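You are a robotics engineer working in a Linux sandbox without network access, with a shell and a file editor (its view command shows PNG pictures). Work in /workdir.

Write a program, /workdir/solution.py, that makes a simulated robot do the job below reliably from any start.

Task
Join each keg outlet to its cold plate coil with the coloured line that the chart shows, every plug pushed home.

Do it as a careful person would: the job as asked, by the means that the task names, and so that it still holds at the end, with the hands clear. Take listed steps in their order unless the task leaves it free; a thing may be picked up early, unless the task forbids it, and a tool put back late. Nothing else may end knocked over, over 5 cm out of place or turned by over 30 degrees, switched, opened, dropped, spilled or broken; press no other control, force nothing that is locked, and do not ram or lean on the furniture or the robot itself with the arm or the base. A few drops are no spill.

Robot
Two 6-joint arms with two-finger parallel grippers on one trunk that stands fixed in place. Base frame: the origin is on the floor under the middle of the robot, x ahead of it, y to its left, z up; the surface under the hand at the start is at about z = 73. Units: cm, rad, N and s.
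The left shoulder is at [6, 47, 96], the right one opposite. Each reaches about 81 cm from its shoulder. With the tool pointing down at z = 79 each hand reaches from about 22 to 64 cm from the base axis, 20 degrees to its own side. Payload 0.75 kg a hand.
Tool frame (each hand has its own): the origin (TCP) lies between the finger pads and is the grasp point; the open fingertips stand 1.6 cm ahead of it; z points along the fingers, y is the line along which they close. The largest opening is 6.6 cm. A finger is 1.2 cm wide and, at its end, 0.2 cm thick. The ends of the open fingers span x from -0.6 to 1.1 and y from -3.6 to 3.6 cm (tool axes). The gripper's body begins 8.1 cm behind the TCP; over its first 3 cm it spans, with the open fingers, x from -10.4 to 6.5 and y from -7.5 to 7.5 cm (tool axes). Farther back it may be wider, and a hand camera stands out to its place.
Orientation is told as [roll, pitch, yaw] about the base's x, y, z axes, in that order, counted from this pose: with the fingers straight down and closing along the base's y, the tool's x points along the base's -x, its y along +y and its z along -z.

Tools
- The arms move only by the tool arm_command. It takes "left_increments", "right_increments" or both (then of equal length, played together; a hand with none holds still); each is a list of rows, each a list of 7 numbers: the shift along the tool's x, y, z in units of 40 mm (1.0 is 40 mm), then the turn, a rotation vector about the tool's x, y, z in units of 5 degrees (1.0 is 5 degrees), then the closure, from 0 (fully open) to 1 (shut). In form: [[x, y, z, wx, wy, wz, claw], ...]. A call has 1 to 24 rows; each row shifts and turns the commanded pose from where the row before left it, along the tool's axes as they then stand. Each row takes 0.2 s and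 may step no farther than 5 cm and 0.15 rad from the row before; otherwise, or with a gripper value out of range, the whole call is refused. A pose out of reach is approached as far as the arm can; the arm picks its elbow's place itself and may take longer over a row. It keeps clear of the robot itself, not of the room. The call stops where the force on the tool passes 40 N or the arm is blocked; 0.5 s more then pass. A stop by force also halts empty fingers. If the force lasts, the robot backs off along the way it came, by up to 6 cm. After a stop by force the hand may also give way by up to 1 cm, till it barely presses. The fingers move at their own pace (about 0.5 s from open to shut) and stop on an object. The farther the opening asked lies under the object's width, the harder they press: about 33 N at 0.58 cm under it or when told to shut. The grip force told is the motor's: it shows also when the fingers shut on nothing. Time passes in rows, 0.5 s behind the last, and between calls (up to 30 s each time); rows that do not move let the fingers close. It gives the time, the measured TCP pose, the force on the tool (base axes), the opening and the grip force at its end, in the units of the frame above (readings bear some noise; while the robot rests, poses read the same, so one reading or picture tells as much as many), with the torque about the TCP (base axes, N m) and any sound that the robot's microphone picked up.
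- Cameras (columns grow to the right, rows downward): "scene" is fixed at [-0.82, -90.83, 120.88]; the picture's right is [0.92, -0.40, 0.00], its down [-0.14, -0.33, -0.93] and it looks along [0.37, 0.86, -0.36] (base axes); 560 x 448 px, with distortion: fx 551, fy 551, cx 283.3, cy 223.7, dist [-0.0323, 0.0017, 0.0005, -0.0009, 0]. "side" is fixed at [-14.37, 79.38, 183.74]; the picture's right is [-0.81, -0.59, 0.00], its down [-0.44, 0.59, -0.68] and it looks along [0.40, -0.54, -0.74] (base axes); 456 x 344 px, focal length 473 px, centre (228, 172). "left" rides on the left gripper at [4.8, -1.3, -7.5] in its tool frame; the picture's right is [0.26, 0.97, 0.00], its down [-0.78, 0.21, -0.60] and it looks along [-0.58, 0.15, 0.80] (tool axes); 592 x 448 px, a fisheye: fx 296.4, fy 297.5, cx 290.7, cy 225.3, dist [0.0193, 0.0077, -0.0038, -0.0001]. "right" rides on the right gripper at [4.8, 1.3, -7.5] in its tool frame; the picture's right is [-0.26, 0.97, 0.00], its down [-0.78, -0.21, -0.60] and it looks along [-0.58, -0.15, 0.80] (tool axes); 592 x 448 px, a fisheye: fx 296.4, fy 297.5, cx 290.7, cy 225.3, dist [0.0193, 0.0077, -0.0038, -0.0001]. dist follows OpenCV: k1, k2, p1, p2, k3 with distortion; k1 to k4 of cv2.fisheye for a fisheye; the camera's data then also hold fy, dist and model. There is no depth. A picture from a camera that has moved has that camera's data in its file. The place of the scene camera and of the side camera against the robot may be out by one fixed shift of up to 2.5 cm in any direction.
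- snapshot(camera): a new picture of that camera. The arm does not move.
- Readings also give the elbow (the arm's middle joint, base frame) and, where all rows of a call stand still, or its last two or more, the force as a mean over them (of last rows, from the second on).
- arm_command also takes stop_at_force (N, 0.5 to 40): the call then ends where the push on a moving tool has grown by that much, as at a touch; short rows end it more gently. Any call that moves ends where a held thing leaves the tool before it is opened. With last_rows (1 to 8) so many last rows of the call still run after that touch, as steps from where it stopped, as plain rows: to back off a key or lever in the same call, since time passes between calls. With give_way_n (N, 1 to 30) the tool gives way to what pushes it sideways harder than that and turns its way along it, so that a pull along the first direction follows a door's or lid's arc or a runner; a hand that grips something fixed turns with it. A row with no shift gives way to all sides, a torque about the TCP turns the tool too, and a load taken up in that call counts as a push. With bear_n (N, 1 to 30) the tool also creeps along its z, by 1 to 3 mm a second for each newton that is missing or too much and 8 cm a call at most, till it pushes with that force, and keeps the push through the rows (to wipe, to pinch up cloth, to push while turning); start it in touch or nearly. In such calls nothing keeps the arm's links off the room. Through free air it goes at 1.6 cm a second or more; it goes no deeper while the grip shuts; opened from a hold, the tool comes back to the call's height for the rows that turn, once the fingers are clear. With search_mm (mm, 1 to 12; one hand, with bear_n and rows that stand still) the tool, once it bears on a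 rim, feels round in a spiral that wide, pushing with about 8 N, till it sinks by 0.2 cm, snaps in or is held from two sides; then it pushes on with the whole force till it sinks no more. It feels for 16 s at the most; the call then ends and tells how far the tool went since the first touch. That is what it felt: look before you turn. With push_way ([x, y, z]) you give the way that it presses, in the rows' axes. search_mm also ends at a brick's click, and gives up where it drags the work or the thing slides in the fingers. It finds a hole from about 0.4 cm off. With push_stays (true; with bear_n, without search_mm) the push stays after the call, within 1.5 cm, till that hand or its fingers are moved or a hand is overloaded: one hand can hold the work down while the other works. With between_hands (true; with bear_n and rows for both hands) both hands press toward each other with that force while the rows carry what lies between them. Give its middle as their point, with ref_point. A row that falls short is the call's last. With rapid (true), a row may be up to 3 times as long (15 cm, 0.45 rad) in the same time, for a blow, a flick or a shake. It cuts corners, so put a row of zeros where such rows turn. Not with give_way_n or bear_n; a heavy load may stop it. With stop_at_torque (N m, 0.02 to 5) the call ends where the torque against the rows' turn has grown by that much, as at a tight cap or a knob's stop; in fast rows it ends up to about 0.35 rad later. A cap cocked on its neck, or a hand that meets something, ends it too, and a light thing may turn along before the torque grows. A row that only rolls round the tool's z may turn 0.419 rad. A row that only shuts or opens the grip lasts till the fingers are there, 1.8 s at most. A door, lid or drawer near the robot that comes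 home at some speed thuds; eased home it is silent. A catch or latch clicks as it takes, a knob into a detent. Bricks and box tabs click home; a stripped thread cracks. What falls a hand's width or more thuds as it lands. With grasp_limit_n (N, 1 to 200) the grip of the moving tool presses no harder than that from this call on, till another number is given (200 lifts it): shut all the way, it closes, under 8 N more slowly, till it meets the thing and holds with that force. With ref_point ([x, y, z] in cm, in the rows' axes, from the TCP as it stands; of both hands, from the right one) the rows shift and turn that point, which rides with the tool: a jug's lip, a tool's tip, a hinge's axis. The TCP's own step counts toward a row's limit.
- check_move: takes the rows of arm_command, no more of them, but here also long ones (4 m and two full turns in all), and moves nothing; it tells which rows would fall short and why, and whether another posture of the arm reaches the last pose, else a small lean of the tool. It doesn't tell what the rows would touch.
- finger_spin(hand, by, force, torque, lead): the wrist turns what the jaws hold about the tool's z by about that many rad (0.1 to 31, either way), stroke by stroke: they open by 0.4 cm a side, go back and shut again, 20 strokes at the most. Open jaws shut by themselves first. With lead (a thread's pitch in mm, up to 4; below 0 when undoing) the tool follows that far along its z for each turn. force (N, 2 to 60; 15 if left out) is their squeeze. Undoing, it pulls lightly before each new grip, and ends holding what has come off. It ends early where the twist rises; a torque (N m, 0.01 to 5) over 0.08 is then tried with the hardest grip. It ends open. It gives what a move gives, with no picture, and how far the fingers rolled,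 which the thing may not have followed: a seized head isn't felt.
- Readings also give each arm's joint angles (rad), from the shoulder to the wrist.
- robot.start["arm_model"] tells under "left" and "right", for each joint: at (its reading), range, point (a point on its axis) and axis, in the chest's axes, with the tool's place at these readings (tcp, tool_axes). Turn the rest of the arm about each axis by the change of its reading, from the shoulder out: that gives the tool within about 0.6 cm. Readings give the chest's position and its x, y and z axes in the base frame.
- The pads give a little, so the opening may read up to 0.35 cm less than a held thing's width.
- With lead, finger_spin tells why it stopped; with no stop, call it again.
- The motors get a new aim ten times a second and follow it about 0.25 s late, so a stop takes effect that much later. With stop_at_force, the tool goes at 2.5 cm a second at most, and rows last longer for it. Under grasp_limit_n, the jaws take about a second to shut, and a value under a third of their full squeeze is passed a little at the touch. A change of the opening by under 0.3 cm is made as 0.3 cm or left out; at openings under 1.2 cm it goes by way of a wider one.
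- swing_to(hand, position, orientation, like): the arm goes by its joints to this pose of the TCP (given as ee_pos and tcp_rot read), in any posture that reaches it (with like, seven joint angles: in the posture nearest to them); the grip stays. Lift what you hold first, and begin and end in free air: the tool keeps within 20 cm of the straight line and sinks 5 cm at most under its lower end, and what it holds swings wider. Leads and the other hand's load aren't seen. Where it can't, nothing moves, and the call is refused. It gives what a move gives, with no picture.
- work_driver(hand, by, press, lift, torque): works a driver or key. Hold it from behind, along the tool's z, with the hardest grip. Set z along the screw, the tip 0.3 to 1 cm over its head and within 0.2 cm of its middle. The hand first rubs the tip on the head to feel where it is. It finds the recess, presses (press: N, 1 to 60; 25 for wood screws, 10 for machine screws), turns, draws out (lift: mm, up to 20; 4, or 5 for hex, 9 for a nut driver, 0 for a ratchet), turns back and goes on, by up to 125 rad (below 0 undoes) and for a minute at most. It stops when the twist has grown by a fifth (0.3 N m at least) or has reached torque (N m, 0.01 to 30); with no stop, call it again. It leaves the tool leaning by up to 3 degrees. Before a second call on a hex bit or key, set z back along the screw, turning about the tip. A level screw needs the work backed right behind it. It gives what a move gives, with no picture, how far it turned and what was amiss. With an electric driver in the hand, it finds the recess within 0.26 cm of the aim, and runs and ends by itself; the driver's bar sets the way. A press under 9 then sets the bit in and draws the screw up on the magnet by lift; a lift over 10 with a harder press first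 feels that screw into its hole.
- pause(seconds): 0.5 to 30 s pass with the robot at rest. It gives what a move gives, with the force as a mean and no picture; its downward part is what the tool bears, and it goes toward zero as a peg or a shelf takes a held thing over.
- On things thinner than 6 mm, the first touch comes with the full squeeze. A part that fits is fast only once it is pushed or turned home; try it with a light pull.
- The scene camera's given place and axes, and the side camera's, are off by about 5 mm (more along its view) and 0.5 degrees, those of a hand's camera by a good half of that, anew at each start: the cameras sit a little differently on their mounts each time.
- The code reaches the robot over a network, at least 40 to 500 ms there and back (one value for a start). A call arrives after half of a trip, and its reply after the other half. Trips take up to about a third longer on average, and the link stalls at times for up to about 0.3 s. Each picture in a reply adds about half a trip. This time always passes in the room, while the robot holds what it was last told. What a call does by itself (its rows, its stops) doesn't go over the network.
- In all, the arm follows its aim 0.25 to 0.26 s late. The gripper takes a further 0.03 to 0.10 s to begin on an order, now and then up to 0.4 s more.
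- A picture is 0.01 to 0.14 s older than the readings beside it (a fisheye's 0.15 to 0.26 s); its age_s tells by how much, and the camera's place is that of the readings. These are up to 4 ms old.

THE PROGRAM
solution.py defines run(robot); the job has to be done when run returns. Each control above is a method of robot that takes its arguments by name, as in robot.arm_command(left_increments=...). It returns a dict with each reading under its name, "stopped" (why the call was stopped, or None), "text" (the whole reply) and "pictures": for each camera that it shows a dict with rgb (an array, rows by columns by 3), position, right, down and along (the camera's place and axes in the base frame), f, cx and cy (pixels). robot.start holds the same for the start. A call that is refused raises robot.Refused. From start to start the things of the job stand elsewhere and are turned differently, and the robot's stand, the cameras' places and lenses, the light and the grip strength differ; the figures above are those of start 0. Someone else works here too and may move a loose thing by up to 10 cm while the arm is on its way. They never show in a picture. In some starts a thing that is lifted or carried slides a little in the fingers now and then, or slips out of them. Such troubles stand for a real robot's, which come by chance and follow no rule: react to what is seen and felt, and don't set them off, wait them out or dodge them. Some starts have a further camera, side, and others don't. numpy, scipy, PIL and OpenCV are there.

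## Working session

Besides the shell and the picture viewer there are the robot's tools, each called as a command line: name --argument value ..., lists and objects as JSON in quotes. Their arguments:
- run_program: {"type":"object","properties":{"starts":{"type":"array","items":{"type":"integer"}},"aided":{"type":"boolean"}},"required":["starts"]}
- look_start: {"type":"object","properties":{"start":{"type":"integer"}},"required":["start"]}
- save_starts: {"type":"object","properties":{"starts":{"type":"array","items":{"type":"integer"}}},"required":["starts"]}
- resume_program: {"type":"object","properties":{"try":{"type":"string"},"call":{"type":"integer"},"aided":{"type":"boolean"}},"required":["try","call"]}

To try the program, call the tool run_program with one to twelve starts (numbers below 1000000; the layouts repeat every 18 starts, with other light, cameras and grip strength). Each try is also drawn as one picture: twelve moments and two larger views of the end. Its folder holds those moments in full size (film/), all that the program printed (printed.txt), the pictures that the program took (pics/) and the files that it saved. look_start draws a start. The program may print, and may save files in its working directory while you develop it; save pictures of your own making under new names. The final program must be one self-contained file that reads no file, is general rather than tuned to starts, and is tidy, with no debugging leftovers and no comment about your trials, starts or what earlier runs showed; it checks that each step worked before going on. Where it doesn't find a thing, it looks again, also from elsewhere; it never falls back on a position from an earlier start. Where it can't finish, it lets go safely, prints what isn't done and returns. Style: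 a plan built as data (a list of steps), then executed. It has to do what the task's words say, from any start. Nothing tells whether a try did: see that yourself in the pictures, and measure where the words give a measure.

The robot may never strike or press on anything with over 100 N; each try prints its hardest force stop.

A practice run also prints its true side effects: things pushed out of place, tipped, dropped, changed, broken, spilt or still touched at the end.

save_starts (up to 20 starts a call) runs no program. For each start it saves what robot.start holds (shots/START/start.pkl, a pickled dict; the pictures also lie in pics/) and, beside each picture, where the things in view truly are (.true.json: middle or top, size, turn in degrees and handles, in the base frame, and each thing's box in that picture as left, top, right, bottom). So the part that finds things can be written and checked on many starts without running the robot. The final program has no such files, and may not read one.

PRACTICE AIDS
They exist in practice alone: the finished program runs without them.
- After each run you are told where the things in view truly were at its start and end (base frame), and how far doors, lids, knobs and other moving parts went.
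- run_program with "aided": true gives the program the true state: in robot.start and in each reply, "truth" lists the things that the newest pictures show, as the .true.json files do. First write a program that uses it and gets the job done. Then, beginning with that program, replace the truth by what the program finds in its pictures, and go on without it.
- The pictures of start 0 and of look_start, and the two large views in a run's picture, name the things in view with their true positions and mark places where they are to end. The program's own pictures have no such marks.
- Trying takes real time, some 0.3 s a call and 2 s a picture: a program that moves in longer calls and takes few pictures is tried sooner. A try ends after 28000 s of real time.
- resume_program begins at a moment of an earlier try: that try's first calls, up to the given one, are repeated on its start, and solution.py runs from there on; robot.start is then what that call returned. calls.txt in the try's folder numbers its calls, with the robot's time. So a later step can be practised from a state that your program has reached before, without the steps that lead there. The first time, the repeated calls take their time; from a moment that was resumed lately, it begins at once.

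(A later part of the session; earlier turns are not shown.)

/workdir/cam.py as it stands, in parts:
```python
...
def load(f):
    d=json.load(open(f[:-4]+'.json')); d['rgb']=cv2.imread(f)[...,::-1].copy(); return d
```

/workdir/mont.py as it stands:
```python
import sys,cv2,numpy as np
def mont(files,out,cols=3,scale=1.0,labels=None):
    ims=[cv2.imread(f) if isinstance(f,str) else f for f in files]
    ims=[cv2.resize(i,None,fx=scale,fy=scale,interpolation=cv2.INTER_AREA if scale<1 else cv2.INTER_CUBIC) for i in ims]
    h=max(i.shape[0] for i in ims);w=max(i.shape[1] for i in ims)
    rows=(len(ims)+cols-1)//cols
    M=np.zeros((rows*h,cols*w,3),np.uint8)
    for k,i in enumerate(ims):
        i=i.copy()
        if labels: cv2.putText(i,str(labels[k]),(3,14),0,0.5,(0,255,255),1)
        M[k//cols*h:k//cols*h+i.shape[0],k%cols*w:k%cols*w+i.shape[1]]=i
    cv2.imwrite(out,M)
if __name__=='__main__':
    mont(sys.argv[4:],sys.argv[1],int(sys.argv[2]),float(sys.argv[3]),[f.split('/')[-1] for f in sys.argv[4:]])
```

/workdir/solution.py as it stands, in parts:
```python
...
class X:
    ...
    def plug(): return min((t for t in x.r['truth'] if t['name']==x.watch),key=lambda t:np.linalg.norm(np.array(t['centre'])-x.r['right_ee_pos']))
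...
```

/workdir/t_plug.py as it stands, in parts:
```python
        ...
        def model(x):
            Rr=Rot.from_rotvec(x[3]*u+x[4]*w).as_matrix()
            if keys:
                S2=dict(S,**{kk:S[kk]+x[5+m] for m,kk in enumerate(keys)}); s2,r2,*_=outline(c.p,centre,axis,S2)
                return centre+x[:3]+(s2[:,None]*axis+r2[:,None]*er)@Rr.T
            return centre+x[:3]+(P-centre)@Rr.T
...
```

```bash
cd /workdir; mkdir -p src; python - <<'EOF'
import pickle,numpy as np
for i in range(18):
    s=pickle.load(open(f'shots/{i}/start.pkl','rb')); m=s['arm_model']
    import json
    T=json.load(open(f'shots/{i}/pics/000_scene.true.json'))['things']
    print(i,s['chest position'],m['left']['point'][1],m['right']['point'][1],s['left_ee_pos'],s['right_ee_pos'],[(t['centre'],t['yaw']) for t in T if 'chart' in t['name']])
EOF
cat > src/a_core.py <<'EOF'
"""Join each keg outlet to its cold plate coil with the line that the chart shows.

The hand cameras find the sockets, read the chart and calibrate the arms. The chart
becomes a list of steps, one for each plug. A step takes the plug from the table, lines
it up with its socket by sight and pushes it straight in until it snaps home.
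Units are cm, N and rad; attitudes are written in degrees.
"""
from collections import namedtuple
from dataclasses import dataclass, field
from itertools import product

import cv2
import numpy as np
from scipy.optimize import least_squares, linear_sum_assignment
from scipy.spatial.transform import Rotation

SIDE = {"left": 1, "right": -1}
AHEAD, LEFT, UP = np.eye(3)
TOOL_DOWN = np.diag([-1.0, 1.0, -1.0])
TABLE_Z = 73.0
FULL_OPENING = 6.6
JOINTS = [0, 1, 3, 4, 5, 6]
JOINT_STIFFNESS = 100.0 * np.array([67, 230, 250, 70, 140, 10])  # N cm / rad


class Trouble(Exception):
    """A step did not work; the text says why."""


# ---------------------------------------------------------------- geometry

Pose = namedtuple("Pose", "p R")


def unit(v):
    v = np.asarray(v, float)
    return v / np.maximum(np.linalg.norm(v, axis=-1, keepdims=True), 1e-12)


def length(v):
    return np.linalg.norm(v, axis=-1)


def turn(vector):
    return cv2.Rodrigues(np.asarray(vector, float))[0]


def turn_vector(matrix):
    return Rotation.from_matrix(matrix).as_rotvec()


def attitude(yaw, pitch=0.0, roll=0.0):
    """Tool axes: leant forward by pitch, rolled about the heading, then turned to it."""
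    yaw, pitch, roll = np.radians([yaw, pitch, roll])
    return turn(yaw * UP) @ turn(roll * AHEAD) @ turn(pitch * LEFT) @ TOOL_DOWN


def bearing(v):
    return float(np.degrees(np.arctan2(v[1], v[0])))


def level(yaw):
    return np.array([np.cos(np.radians(yaw)), np.sin(np.radians(yaw)), 0.0])


def shifted(pose, by):
    return Pose(pose.p + by, pose.R)


def between(a, b, stride=3.0, swing=0.12):
    """Evenly spaced poses from a to b, whose heading never passes through straight back."""
    yaws = np.array([np.arctan2(-x.R[0, 1], x.R[1, 1]) for x in (a, b)])
    first, last = (turn(-yaw * UP) @ x.R for yaw, x in zip(yaws, (a, b)))
    tilt = turn_vector(last @ first.T)
    angle = abs(yaws[1] - yaws[0]) + length(tilt)
    count = int(np.ceil(max(length(b.p - a.p) / stride, angle / swing, 1)))
    return [Pose(a.p + t * (b.p - a.p), turn(np.interp(t, (0, 1), yaws) * UP) @ turn(t * tilt) @ first)
            for t in np.linspace(0, 1, count + 1)]


# ---------------------------------------------------------------- arms

class Chain:
    """An arm's kinematics, as its motors read them."""

    def __init__(self, model, chest):
        self.rest = np.array(model["at"], float)[JOINTS]
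        self.limits = np.array(model["range"], float)[JOINTS]
        self.points = np.array(model["point"], float)[JOINTS] + chest
        self.axes = unit(np.array(model["axis"], float)[JOINTS])
        self.tool = Pose(np.array(model["tcp"], float) + chest,
                         Rotation.from_matrix(np.array(model["tool_axes"], float).T).as_matrix())

    def forward(self, angles):
        """The joints' points and axes, and the tool's pose."""
        R, t, points, axes = np.eye(3), np.zeros(3), [], []
        for point, axis, change in zip(self.points, self.axes, angles - self.rest):
            points.append(R @ point + t)
            axes.append(R @ axis)
            step = turn(axes[-1] * change)
            R, t = step @ R, step @ (t - points[-1]) + points[-1]
        return np.array(points), np.array(axes), Pose(R @ self.tool.p + t, R @ self.tool.R)

    def jacobian(self, angles, at):
        points, axes, _ = self.forward(angles)
        return np.vstack([np.cross(axes, at - points).T, axes.T])

    def inverse(self, pose):
        """Joint angles for a pose, or None if it is not comfortably within reach."""
        angles = self.rest.copy()
        for goal in between(self.tool, pose, 15.0, 0.6)[1:] + [pose] * 6:
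            tool = self.forward(angles)[2]
            miss = np.r_[(goal.p - tool.p) / 30, turn_vector(goal.R @ tool.R.T)]
            J = self.jacobian(angles, tool.p) / np.array([30, 30, 30, 1, 1, 1])[:, None]
            angles = angles + np.clip(np.linalg.solve(J.T @ J + 1e-3 * np.eye(6), J.T @ miss), -0.7, 0.7)
        room = np.minimum(angles - self.limits[:, 0], self.limits[:, 1] - angles)
        usable = length(miss) < 0.01 and room.min() > 0.06 and room[2] > 0.35 and angles[4] > 0.2
        return angles if usable else None


class Arm:
    """One arm. Poses are true ones: the readings, corrected by the calibrated joint offsets."""

    def __init__(self, robot, hand):
        self.robot, self.hand, self.side = robot, hand, SIDE[hand]
        self.chain = Chain(robot.start["arm_model"][hand], np.array(robot.start["chest position"], float))
        self.offsets = np.zeros(6)
        self.mount_error = np.zeros(6)
        self.mounts = []
        self.opening = FULL_OPENING
        self.note(robot.start)
        self.aim = self.reading

    def note(self, reply):
        def value(name):
            return np.array(reply[f"{self.hand}_{name}"], float)

        self.reading = Pose(value("ee_pos"), Rotation.from_euler("xyz", value("tcp_rot")).as_matrix() @ TOOL_DOWN)
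        self.angles = value("joint angles")[JOINTS]
        self.width = float(value("grip_width"))
        self.force = value("mean force" if f"{self.hand}_mean force" in reply else "contact_force")
        self.stopped, self.text = reply.get("stopped"), reply.get("text") or ""

    def error(self, joints):
        """The rigid motion that takes read poses to true ones, for joints placed like these."""
        R, t = np.eye(3), np.zeros(3)
        for point, axis, offset in zip(joints[0][::-1], joints[1][::-1], self.offsets[::-1]):
            step = turn(axis * offset)
            R, t = step @ R, step @ (t - point) + point
        return R, t

    def true(self, reading, joints):
        R, t = self.error(joints)
        return Pose(R @ reading.p + t, R @ reading.R)

    @property
    def pose(self):
        return self.true(self.reading, self.chain.forward(self.angles))

    def as_read(self, pose, angles):
        R, t = self.error(self.chain.forward(angles))
        return Pose(R.T @ (pose.p - t), R.T @ pose.R)

    def posture(self, pose):
        """The joint readings at which the tool truly has this pose, or None."""
        angles = self.chain.inverse(pose)
        return None if angles is None else self.chain.inverse(self.as_read(pose, angles - self.offsets))

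    def play(self, aims, rest=0, **options):
        """Lead the commanded pose through the aims; True if nothing stopped it."""
        claw = float(np.clip(1 - self.opening / FULL_OPENING, 0, 1))
        aims = [self.aim] + list(aims)
        aims += aims[-1:] * rest
        rows = [[*map(float, a.R.T @ (b.p - a.p) / 4), *map(float, np.degrees(turn_vector(a.R.T @ b.R)) / 5), claw]
                for a, b in zip(aims, aims[1:])]
        for first in range(0, len(rows), 24):
            self.note(self.robot.arm_command(**{f"{self.hand}_increments": rows[first:first + 24]}, **options))
            if self.stopped:
                self.aim = self.reading
                return False
        self.aim = self.reading if "bear_n" in options else aims[-1]
        return True

    def move(self, *poses, stride=3.0, rest=0, **options):
        """Go through the poses in straight lines."""
        aims = [self.aim]
        for pose in poses:
            angles = self.posture(pose)
            if angles is None:
                raise Trouble(f"{np.round(pose.p)} is out of the {self.hand} arm's reach")
            aims += between(aims[-1], self.as_read(pose, angles), stride)[1:]
        return self.play(aims[1:], rest, **options)

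    def nudge(self, pose, stride=1.0, rest=0, **options):
        """Move the aim by what the tool lacks of a nearby pose, which makes up for its trailing."""
        goal = self.as_read(pose, self.angles)
        aim = Pose(self.aim.p + goal.p - self.reading.p, goal.R @ self.reading.R.T @ self.aim.R)
        return self.play(between(self.aim, aim, stride)[1:], rest, **options)

    def grip(self, opening):
        self.opening = opening
        self.play([], rest=2)

    def give(self, force, at):
        """The shift and turn of the aim that make the held tool press with this force at a point."""
        angles = self.chain.jacobian(self.angles, at)[:3].T @ force / JOINT_STIFFNESS
        return self.chain.jacobian(self.angles, self.reading.p) @ angles

    def look(self):
        return View(self, self.robot.snapshot(camera=self.hand)["pictures"][self.hand])


# ---------------------------------------------------------------- pictures

class View:
    """A picture from a hand's fisheye camera, placed by the arm's present calibration."""

    def __init__(self, arm, picture):
        self.arm, self.rgb = arm, np.asarray(picture["rgb"])
        self.focal = np.array([picture["f"], picture.get("fy", picture["f"])], float)
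        self.middle = np.array([picture["cx"], picture["cy"]], float)
        self.warp = np.array(picture["dist"], float)[:4]
        self.reading, self.joints, self.width = arm.reading, arm.chain.forward(arm.angles), arm.width
        axes = Rotation.from_matrix(np.array([picture[k] for k in ("right", "down", "along")], float).T).as_matrix()
        arm.mounts.append(Pose(self.reading.R.T @ (picture["position"] - self.reading.p), self.reading.R.T @ axes))
        self.mount = Pose(np.mean([m.p for m in arm.mounts], 0),
                          Rotation.from_matrix([m.R for m in arm.mounts]).mean().as_matrix())
        self.place()

    def place(self):
        self.tool = self.arm.true(self.reading, self.joints)
        self.eye = self.tool.p + self.tool.R @ (self.mount.p + self.arm.mount_error[:3])
        self.axes = self.tool.R @ turn(self.arm.mount_error[3:]) @ self.mount.R

    def stretch(self, angle):
        return np.polyval(np.r_[self.warp[::-1], 1], angle ** 2)

    def project(self, points):
        seen = (np.asarray(points, float) - self.eye) @ self.axes
        off = np.maximum(np.hypot(seen[..., 0], seen[..., 1]), 1e-9)
        angle = np.arctan2(off, seen[..., 2])
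        return seen[..., :2] * (angle * self.stretch(angle) / off)[..., None] * self.focal + self.middle

    def ray(self, pixels):
        flat = (np.asarray(pixels, float) - self.middle) / self.focal
        angle = far = np.maximum(length(flat), 1e-9)
        for _ in range(6):
            angle = far / self.stretch(angle)
        seen = np.concatenate([flat * (np.sin(angle) / far)[..., None], np.cos(angle)[..., None]], -1)
        return seen @ self.axes.T

    def onto(self, pixels, point, normal):
        """Where the pixels' rays meet a plane."""
        rays = self.ray(pixels)
        return self.eye + rays * ((point - self.eye) @ normal / (rays @ normal))[..., None]

    def sample(self, image, points, outside=None):
        """The image's values where these points appear."""
        return read_pixels(image, self.project(points), outside)


def read_pixels(image, pixels, outside=None):
    shape = pixels.shape[:-1]
    maps = np.clip(pixels, -9e3, 9e3).astype(np.float32).reshape(-1, shape[-1], 2)
    border = cv2.BORDER_REPLICATE if outside is None else cv2.BORDER_CONSTANT
    values = cv2.remap(image, maps[..., 0], maps[..., 1], cv2.INTER_LINEAR, borderMode=border, borderValue=outside or 0)
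    return values.reshape(shape + image.shape[2:])


def blur(image, sigma):
    return cv2.GaussianBlur(image.astype(np.float32), (0, 0), sigma)


def peaks(score, spacing, least):
    """Rows and columns of the local maxima, best first."""
    found = np.argwhere((score == cv2.dilate(score, np.ones((spacing, spacing)))) & (score > least))
    return found[np.argsort(-score[tuple(found.T)])]


EOF
cat src/a_core.py - > solution.py <<'EOF'
import pickle
def run(robot):
    out=[]
    class Spy:
        start=robot.start
        def arm_command(s,**k): s.r=robot.arm_command(**k); return s.r
        def snapshot(s,camera):
            r=robot.snapshot(camera=camera); out.append(dict(h=camera,r={k:v for k,v in s.r.items() if k!='truth'},pic=r['pictures'][camera],truth=s.r.get('truth'),tag=s.tag)); return r
    spy=Spy(); arms={h:Arm(spy,h) for h in SIDE}
    for h in SIDE: arms[h].move(Pose(np.array([30,26*SIDE[h],105.]),attitude(0,-12)))
    for h,a in arms.items():
        s=a.side
        for tag,p,att in [('far',(28,24,106),(0,-15,0)),('box',(36,14,97),(0,-35,0)),('near',(44,13,88),(0,-42,-10)),('low',(44,12,83),(0,-20,-20)),('side',(42,14,92),(45,-20,0)),('over',(38,22,102),(90,0,0)),('lean',(37,16,96),(90,-20,0)),('park',(32,26,104),(0,-10,0))]:
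            spy.tag=tag
            a.move(Pose(np.array(p)*[1.,s,1],attitude(att[0]*s,att[1],att[2]*s)),rest=2); a.look()
    pickle.dump(dict(start={k:v for k,v in robot.start.items()},log=out),open('log.pkl','wb'))
EOF
python - <<'EOF'
import pickle,sys,time
exec(open('/workdir/src/a_core.py').read())
class R: start=pickle.load(open('/workdir/shots/0/start.pkl','rb'))
for h in SIDE:
    a=Arm(R,h); s=a.side; t=time.time()
    for p,att in [((28,24,106),(0,-15,0)),((36,14,97),(0,-35,0)),((44,13,88),(0,-42,-10)),((44,12,83),(0,-20,-20)),((42,14,92),(45,-20,0)),((38,22,102),(90,0,0)),((37,16,96),(90,-20,0)),((51.6,-.5,78.4),(0,-20,-20)),((51.6,-.5,78.4),(0,-20,-30)),((51.6,4.5,78.4),(0,-20,-15)),((51.6,29.5,78.4),(0,-20,0)),((23,27,74.7),(110,-20,0)),((45,8,74.7),(90,-20,0)),((52,8,74.7),(90,-20,0)),((52,8,74.7),(90,-20,-15))]:
        q=a.posture(Pose(np.array(p)*[1.,s,1],attitude(att[0]*s,att[1],att[2]*s)))
        if h=='left': print(h,p,att,None if q is None else q.round(2))
    print(time.time()-t)
EOF
```

```text
0 [-0.0, -0.01, 95.98] [6.0, 47.0, 0.0] [6.0, -47.0, 0.0] [39.13, 14.38, 97.84] [26.79, -10.84, 107.12] [([77.6, 24.3, 86.3], -86.0)]
1 [-0.0, -0.01, 96.0] [6.0, 47.0, 0.0] [6.0, -47.0, 0.0] [32.64, 13.51, 103.86] [32.55, -13.55, 100.64] []
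2 [0.0, -0.01, 95.98] [6.0, 47.0, 0.0] [6.0, -47.0, 0.0] [34.76, 5.64, 102.44] [30.78, -17.3, 107.0] []
3 [-0.0, 0.03, 96.0] [6.0, 47.0, 0.0] [6.0, -47.0, 0.0] [33.58, 10.88, 100.56] [36.05, -21.07, 105.86] []
4 [-0.01, -0.01, 96.0] [6.0, 47.0, 0.0] [6.0, -47.0, 0.0] [26.95, 10.41, 106.85] [36.8, -19.61, 103.1] []
5 [-0.0, 0.0, 96.01] [6.0, 47.0, 0.0] [6.0, -47.0, 0.0] [33.31, 11.54, 104.19] [37.22, -18.58, 97.91] []
6 [-0.0, -0.02, 96.0] [6.0, 47.0, 0.0] [6.0, -47.0, 0.0] [34.32, 8.0, 100.77] [35.01, -29.02, 108.92] []
7 [0.0, -0.0, 96.0] [6.0, 47.0, 0.0] [6.0, -47.0, 0.0] [38.25, 31.77, 101.1] [34.17, -8.44, 100.94] [([77.6, 28.7, 86.3], -90.0)]
8 [-0.01, -0.0, 96.0] [6.0, 47.0, 0.0] [6.0, -47.0, 0.0] [27.0, 10.15, 106.99] [38.78, -15.24, 97.77] []
9 [-0.02, -0.01, 96.02] [6.0, 47.0, 0.0] [6.0, -47.0, 0.0] [34.13, 8.98, 102.44] [38.11, -16.81, 97.87] []
10 [0.0, -0.01, 95.99] [6.0, 47.0, 0.0] [6.0, -47.0, 0.0] [27.9, 7.37, 104.6] [31.55, -15.86, 105.99] []
11 [0.02, 0.02, 95.99] [6.0, 47.0, 0.0] [6.0, -47.0, 0.0] [31.95, 15.02, 101.71] [33.68, -10.33, 104.49] []
12 [0.0, -0.02, 96.01] [6.0, 47.0, 0.0] [6.0, -47.0, 0.0] [33.71, 10.34, 97.88] [31.77, -15.41, 102.78] []
13 [-0.0, 0.01, 96.0] [6.0, 47.0, 0.0] [6.0, -47.0, 0.0] [32.99, 12.57, 102.08] [31.08, -16.69, 106.33] []
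14 [0.02, 0.01, 96.0] [6.0, 47.0, 0.0] [6.0, -47.0, 0.0] [27.75, 7.75, 106.3] [32.22, -14.33, 104.78] []
15 [0.02, 0.01, 96.01] [6.0, 47.0, 0.0] [6.0, -47.0, 0.0] [33.6, 24.91, 110.14] [33.8, -9.71, 97.81] []
16 [0.01, 0.01, 96.01] [6.0, 47.0, 0.0] [6.0, -47.0, 0.0] [32.87, 12.78, 101.52] [36.25, -20.66, 103.54] []
17 [-0.0, -0.01, 96.0] [6.0, 47.0, 0.0] [6.0, -47.0, 0.0] [32.2, 14.6, 103.18] [31.88, -15.16, 106.41] []
left (28, 24, 106) (0, -15, 0) [ 0.94 -0.24  1.86 -0.21  1.38  0.96]
left (36, 14, 97) (0, -35, 0) [ 1.06  0.14  1.82 -0.66  0.96  1.38]
left (44, 13, 88) (0, -42, -10) [ 0.91  0.38  1.87 -1.07  0.53  1.83]
left (44, 12, 83) (0, -20, -20) [0.74 0.48 1.78 0.02 0.39 0.79]
left (42, 14, 92) (45, -20, 0) [ 0.88  0.52  1.32 -0.36  1.34  1.76]
left (38, 22, 102) (90, 0, 0) [0.66 0.16 1.5  0.   1.48 2.23]
left (37, 16, 96) (90, -20, 0) [ 0.88  0.49  1.25 -0.22  1.68  2.46]
left (51.6, -0.5, 78.4) (0, -20, -20) [ 0.81  1.01  0.94 -0.04  0.71  0.9 ]
left (51.6, -0.5, 78.4) (0, -20, -30) [0.78 0.95 1.11 0.21 0.48 0.71]
left (51.6, 4.5, 78.4) (0, -20, -15) [ 0.77  0.9   1.13 -0.1   0.68  0.88]
left (51.6, 29.5, 78.4) (0, -20, 0) [ 0.42  0.56  1.78 -0.3   0.5   0.66]
left (23, 27, 74.7) (110, -20, 0) [ 0.94  0.47  2.19 -0.13  0.82  2.96]
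left (45, 8, 74.7) (90, -20, 0) None
left (52, 8, 74.7) (90, -20, 0) None
left (52, 8, 74.7) (90, -20, -15) None
0.053852081298828125
0.05291342735290527
```

run_program --starts '[1,5,7,9,15]' --aided true

```text
start 1: the program ran to its end; ended at 42 s after 34 calls; force stops 0; side effects: none; picture: runs/013_start1/film.png
truly, at the start (base frame, cm): green beer line middle [33.6, 7.1, 73.4]; green line plug middle [32.7, 37.5, 73.8], turned 2.0 degrees; green line plug middle [34.4, -23.3, 73.8], turned -179.0 degrees; orange beer line middle [26.2, 3.8, 73.4]; orange line plug middle [26.3, 34.2, 73.8], turned 180.0 degrees; orange line plug middle [26.1, -26.6, 73.8], turned 0.0 degrees; black beer line middle [51.4, -14.8, 73.4]; black line plug middle [49.7, 15.5, 73.8], turned 3.0 degrees; black line plug middle [53.2, -45.2, 73.8], turned -177.0 degrees; yellow beer line middle [29.3, -8.3, 73.4]; yellow line plug middle [30.5, 22.1, 73.8], turned -178.0 degrees; yellow line plug middle [26.8, -38.5, 73.8], turned -3.0 degrees; blue beer line middle [42.5, -5.2, 73.4]; blue line plug middle [37.1, 24.7, 73.8], turned -169.0 degrees; blue line plug middle [48.0, -35.1, 73.8], turned -170.0 degrees
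truly, at the end (base frame, cm): green beer line middle [33.6, 7.1, 73.4]; green line plug middle [32.7, 37.5, 73.8], turned 2.0 degrees; green line plug middle [34.4, -23.3, 73.8], turned -179.0 degrees; orange beer line middle [26.2, 3.8, 73.4]; orange line plug middle [26.3, 34.2, 73.8], turned 180.0 degrees; orange line plug middle [26.1, -26.6, 73.8], turned 0.0 degrees; black beer line middle [51.4, -14.8, 73.4]; black line plug middle [49.7, 15.5, 73.8], turned 3.0 degrees; black line plug middle [53.2, -45.2, 73.8], turned -177.0 degrees; yellow beer line middle [29.3, -8.3, 73.4]; yellow line plug middle [30.5, 22.1, 73.8], turned -178.0 degrees; yellow line plug middle [26.8, -38.5, 73.8], turned -3.0 degrees; blue beer line middle [42.5, -5.2, 73.4]; blue line plug middle [37.1, 24.7, 73.8], turned -169.0 degrees; blue line plug middle [48.0, -35.1, 73.8], turned -170.0 degrees

start 5: the program ran to its end; ended at 43 s after 34 calls; force stops 0; side effects: none; picture: runs/013_start5/film.png
truly, at the start (base frame, cm): green beer line middle [35.7, -7.2, 73.4]; green line plug middle [35.8, 23.2, 73.8], turned 0.0 degrees; green line plug middle [35.6, -37.6, 73.8], turned 180.0 degrees; orange beer line middle [24.6, -3.9, 73.4]; orange line plug middle [25.3, 26.5, 73.8], turned 178.0 degrees; orange line plug middle [23.9, -34.2, 73.8], turned -1.0 degrees; black beer line middle [47.9, -1.8, 73.6]; black line plug middle [49.4, 28.3, 73.8], turned 0.0 degrees; black line plug middle [51.6, -31.1, 73.8], turned -160.0 degrees; yellow beer line middle [28.7, 6.9, 73.4]; yellow line plug middle [29.5, 37.3, 73.8], turned 178.0 degrees; yellow line plug middle [28.0, -23.5, 73.8], turned -1.0 degrees; blue beer line middle [47.2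, -9.9, 73.8]; blue line plug middle [51.9, 20.0, 73.8], turned 167.0 degrees; blue line plug middle [47.9, -40.0, 73.8], turned 8.0 degrees
truly, at the end (base frame, cm): green beer line middle [35.7, -7.2, 73.4]; green line plug middle [35.8, 23.2, 73.8], turned 0.0 degrees; green line plug middle [35.6, -37.6, 73.8], turned 180.0 degrees; orange beer line middle [24.6, -3.9, 73.4]; orange line plug middle [25.3, 26.5, 73.8], turned 178.0 degrees; orange line plug middle [23.9, -34.2, 73.8], turned -1.0 degrees; black beer line middle [47.9, -1.8, 73.6]; black line plug middle [49.4, 28.3, 73.8], turned 0.0 degrees; black line plug middle [51.6, -31.1, 73.8], turned -160.0 degrees; yellow beer line middle [28.7, 6.9, 73.4]; yellow line plug middle [29.5, 37.3, 73.8], turned 178.0 degrees; yellow line plug middle [28.0, -23.5, 73.8], turned -1.0 degrees; blue beer line middle [47.2, -9.9, 73.8]; blue line plug middle [51.9, 20.0, 73.8], turned 167.0 degrees; blue line plug middle [47.9, -40.0, 73.8], turned 8.0 degrees

start 7: the program ran to its end; ended at 45 s after 34 calls; force stops 0; side effects: none; picture: runs/013_start7/film.png
truly, at the start (base frame, cm): green beer line middle [34.2, 12.6, 73.4]; green line plug middle [34.3, 42.7, 73.8], turned -173.0 degrees; green line plug middle [32.2, -17.5, 73.8], turned 180.0 degrees; orange beer line middle [25.2, 3.2, 73.4]; orange line plug middle [23.8, 33.6, 73.8], turned -178.0 degrees; orange line plug middle [26.6, -27.1, 73.8], turned 3.0 degrees; black beer line middle [48.8, 14.5, 73.5]; black line plug middle [46.3, 44.8, 73.8], turned -176.0 degrees; black line plug middle [51.3, -15.8, 73.8], turned 3.0 degrees; yellow beer line middle [36.5, -6.2, 73.5]; yellow line plug middle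 [26.7, 21.9, 73.8], turned 28.0 degrees; yellow line plug middle [37.9, -36.2, 73.8], turned 174.0 degrees; blue beer line middle [48.8, 2.5, 73.6]; blue line plug middle [45.8, 32.6, 73.8], turned 6.0 degrees; blue line plug middle [51.0, -27.8, 73.8], turned -175.0 degrees; line chart middle [77.6, 28.7, 86.3], turned -90.0 degrees
truly, at the end (base frame, cm): green beer line middle [34.2, 12.6, 73.4]; green line plug middle [34.3, 42.7, 73.8], turned -173.0 degrees; green line plug middle [32.2, -17.5, 73.8], turned 180.0 degrees; orange beer line middle [25.2, 3.2, 73.4]; orange line plug middle [23.8, 33.6, 73.8], turned -178.0 degrees; orange line plug middle [26.6, -27.1, 73.8], turned 3.0 degrees; black beer line middle [48.8, 14.5, 73.5]; black line plug middle [46.3, 44.8, 73.8], turned -176.0 degrees; black line plug middle [51.3, -15.8, 73.8], turned 3.0 degrees; yellow beer line middle [36.5, -6.2, 73.5]; yellow line plug middle [26.7, 21.9, 73.8], turned 28.0 degrees; yellow line plug middle [37.9, -36.2, 73.8], turned 174.0 degrees; blue beer line middle [48.8, 2.5, 73.6]; blue line plug middle [45.8, 32.6, 73.8], turned 6.0 degrees; blue line plug middle [51.0, -27.8, 73.8], turned -175.0 degrees

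start 9: the program ran to its end; ended at 58 s after 34 calls; force stops 0; side effects: none; picture: runs/013_start9/film.png
truly, at the start (base frame, cm): green beer line middle [42.3, 2.5, 73.4]; green line plug middle [42.2, 32.2, 73.8], turned -169.0 degrees; green line plug middle [32.3, -25.5, 73.8], turned -34.0 degrees; orange beer line middle [26.8, -13.0, 73.4]; orange line plug middle [27.4, 17.4, 73.8], turned 179.0 degrees; orange line plug middle [26.2, -43.3, 73.8], turned -1.0 degrees; black beer line middle [48.5, -2.6, 73.4]; black line plug middle [47.8, 27.6, 73.8], turned 3.0 degrees; black line plug middle [46.9, -32.9, 73.8], turned 175.0 degrees; yellow beer line middle [32.9, -0.1, 73.4]; yellow line plug middle [35.9, 30.2, 73.8], turned 174.0 degrees; yellow line plug middle [30.0, -30.3, 73.8], turned -4.0 degrees; blue beer line middle [43.9, -8.8, 73.7]; blue line plug middle [37.8, 21.0, 73.9], turned 6.0 degrees; blue line plug middle [51.5, -38.2, 73.8], turned -163.0 degrees
truly, at the end (base frame, cm): green beer line middle [42.3, 2.5, 73.4]; green line plug middle [42.2, 32.2, 73.8], turned -169.0 degrees; green line plug middle [32.3, -25.5, 73.8], turned -34.0 degrees; orange beer line middle [26.8, -13.0, 73.4]; orange line plug middle [27.4, 17.4, 73.8], turned 179.0 degrees; orange line plug middle [26.2, -43.3, 73.8], turned -1.0 degrees; black beer line middle [48.5, -2.6, 73.4]; black line plug middle [47.8, 27.6, 73.8], turned 3.0 degrees; black line plug middle [46.9, -32.9, 73.8], turned 175.0 degrees; yellow beer line middle [32.9, -0.1, 73.4]; yellow line plug middle [35.9, 30.2, 73.8], turned 174.0 degrees; yellow line plug middle [30.0, -30.3, 73.8], turned -4.0 degrees; blue beer line middle [43.9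, -8.8, 73.7]; blue line plug middle [37.8, 21.0, 73.9], turned 6.0 degrees; blue line plug middle [51.5, -38.2, 73.8], turned -163.0 degrees

start 15: the program ran to its end; ended at 45 s after 34 calls; force stops 0; side effects: none; picture: runs/013_start15/film.png
truly, at the start (base frame, cm): green beer line middle [42.2, -7.4, 73.5]; green line plug middle [45.3, 22.9, 73.9], turned -89.0 degrees; green line plug middle [41.6, -37.7, 73.8], turned -180.0 degrees; orange beer line middle [24.6, 3.5, 73.4]; orange line plug middle [24.1, 33.9, 73.8], turned -179.0 degrees; orange line plug middle [25.1, -26.9, 73.8], turned 1.0 degrees; black beer line middle [46.8, -0.6, 73.4]; black line plug middle [41.7, 29.4, 73.8], turned 9.0 degrees; black line plug middle [52.3, -30.5, 73.8], turned -175.0 degrees; yellow beer line middle [31.4, 2.1, 73.4]; yellow line plug middle [32.1, 32.5, 73.8], turned 179.0 degrees; yellow line plug middle [30.8, -28.3, 73.8], turned -1.0 degrees; blue beer line middle [50.8, 11.2, 73.5]; blue line plug middle [46.6, 41.1, 73.9], turned -58.0 degrees; blue line plug middle [48.6, -18.8, 73.9], turned -138.0 degrees
truly, at the end (base frame, cm): green beer line middle [42.2, -7.4, 73.5]; green line plug middle [45.3, 22.9, 73.9], turned -89.0 degrees; green line plug middle [41.6, -37.7, 73.8], turned -180.0 degrees; orange beer line middle [24.6, 3.5, 73.4]; orange line plug middle [24.1, 33.9, 73.8], turned -179.0 degrees; orange line plug middle [25.1, -26.9, 73.8], turned 1.0 degrees; black beer line middle [46.8, -0.6, 73.4]; black line plug middle [41.7, 29.4, 73.8], turned 9.0 degrees; black line plug middle [52.3, -30.5, 73.8], turned -175.0 degrees; yellow beer line middle [31.4, 2.1, 73.4]; yellow line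 plug middle [32.1, 32.5, 73.8], turned 179.0 degrees; yellow line plug middle [30.8, -28.3, 73.8], turned -1.0 degrees; blue beer line middle [50.8, 11.2, 73.5]; blue line plug middle [46.6, 41.1, 73.9], turned -58.0 degrees; blue line plug middle [48.6, -18.8, 73.9], turned -138.0 degrees
```

```bash
cd /workdir; ls runs | tail -5; cd runs/013_start9/pics; python /workdir/mont.py /workdir/v/a.png 4 0.8 $(ls *_left.png | tail -n +2) $(ls *_right.png | tail -n +2 | head -4)
```

```text
013_start1
013_start15
013_start5
013_start7
013_start9
```

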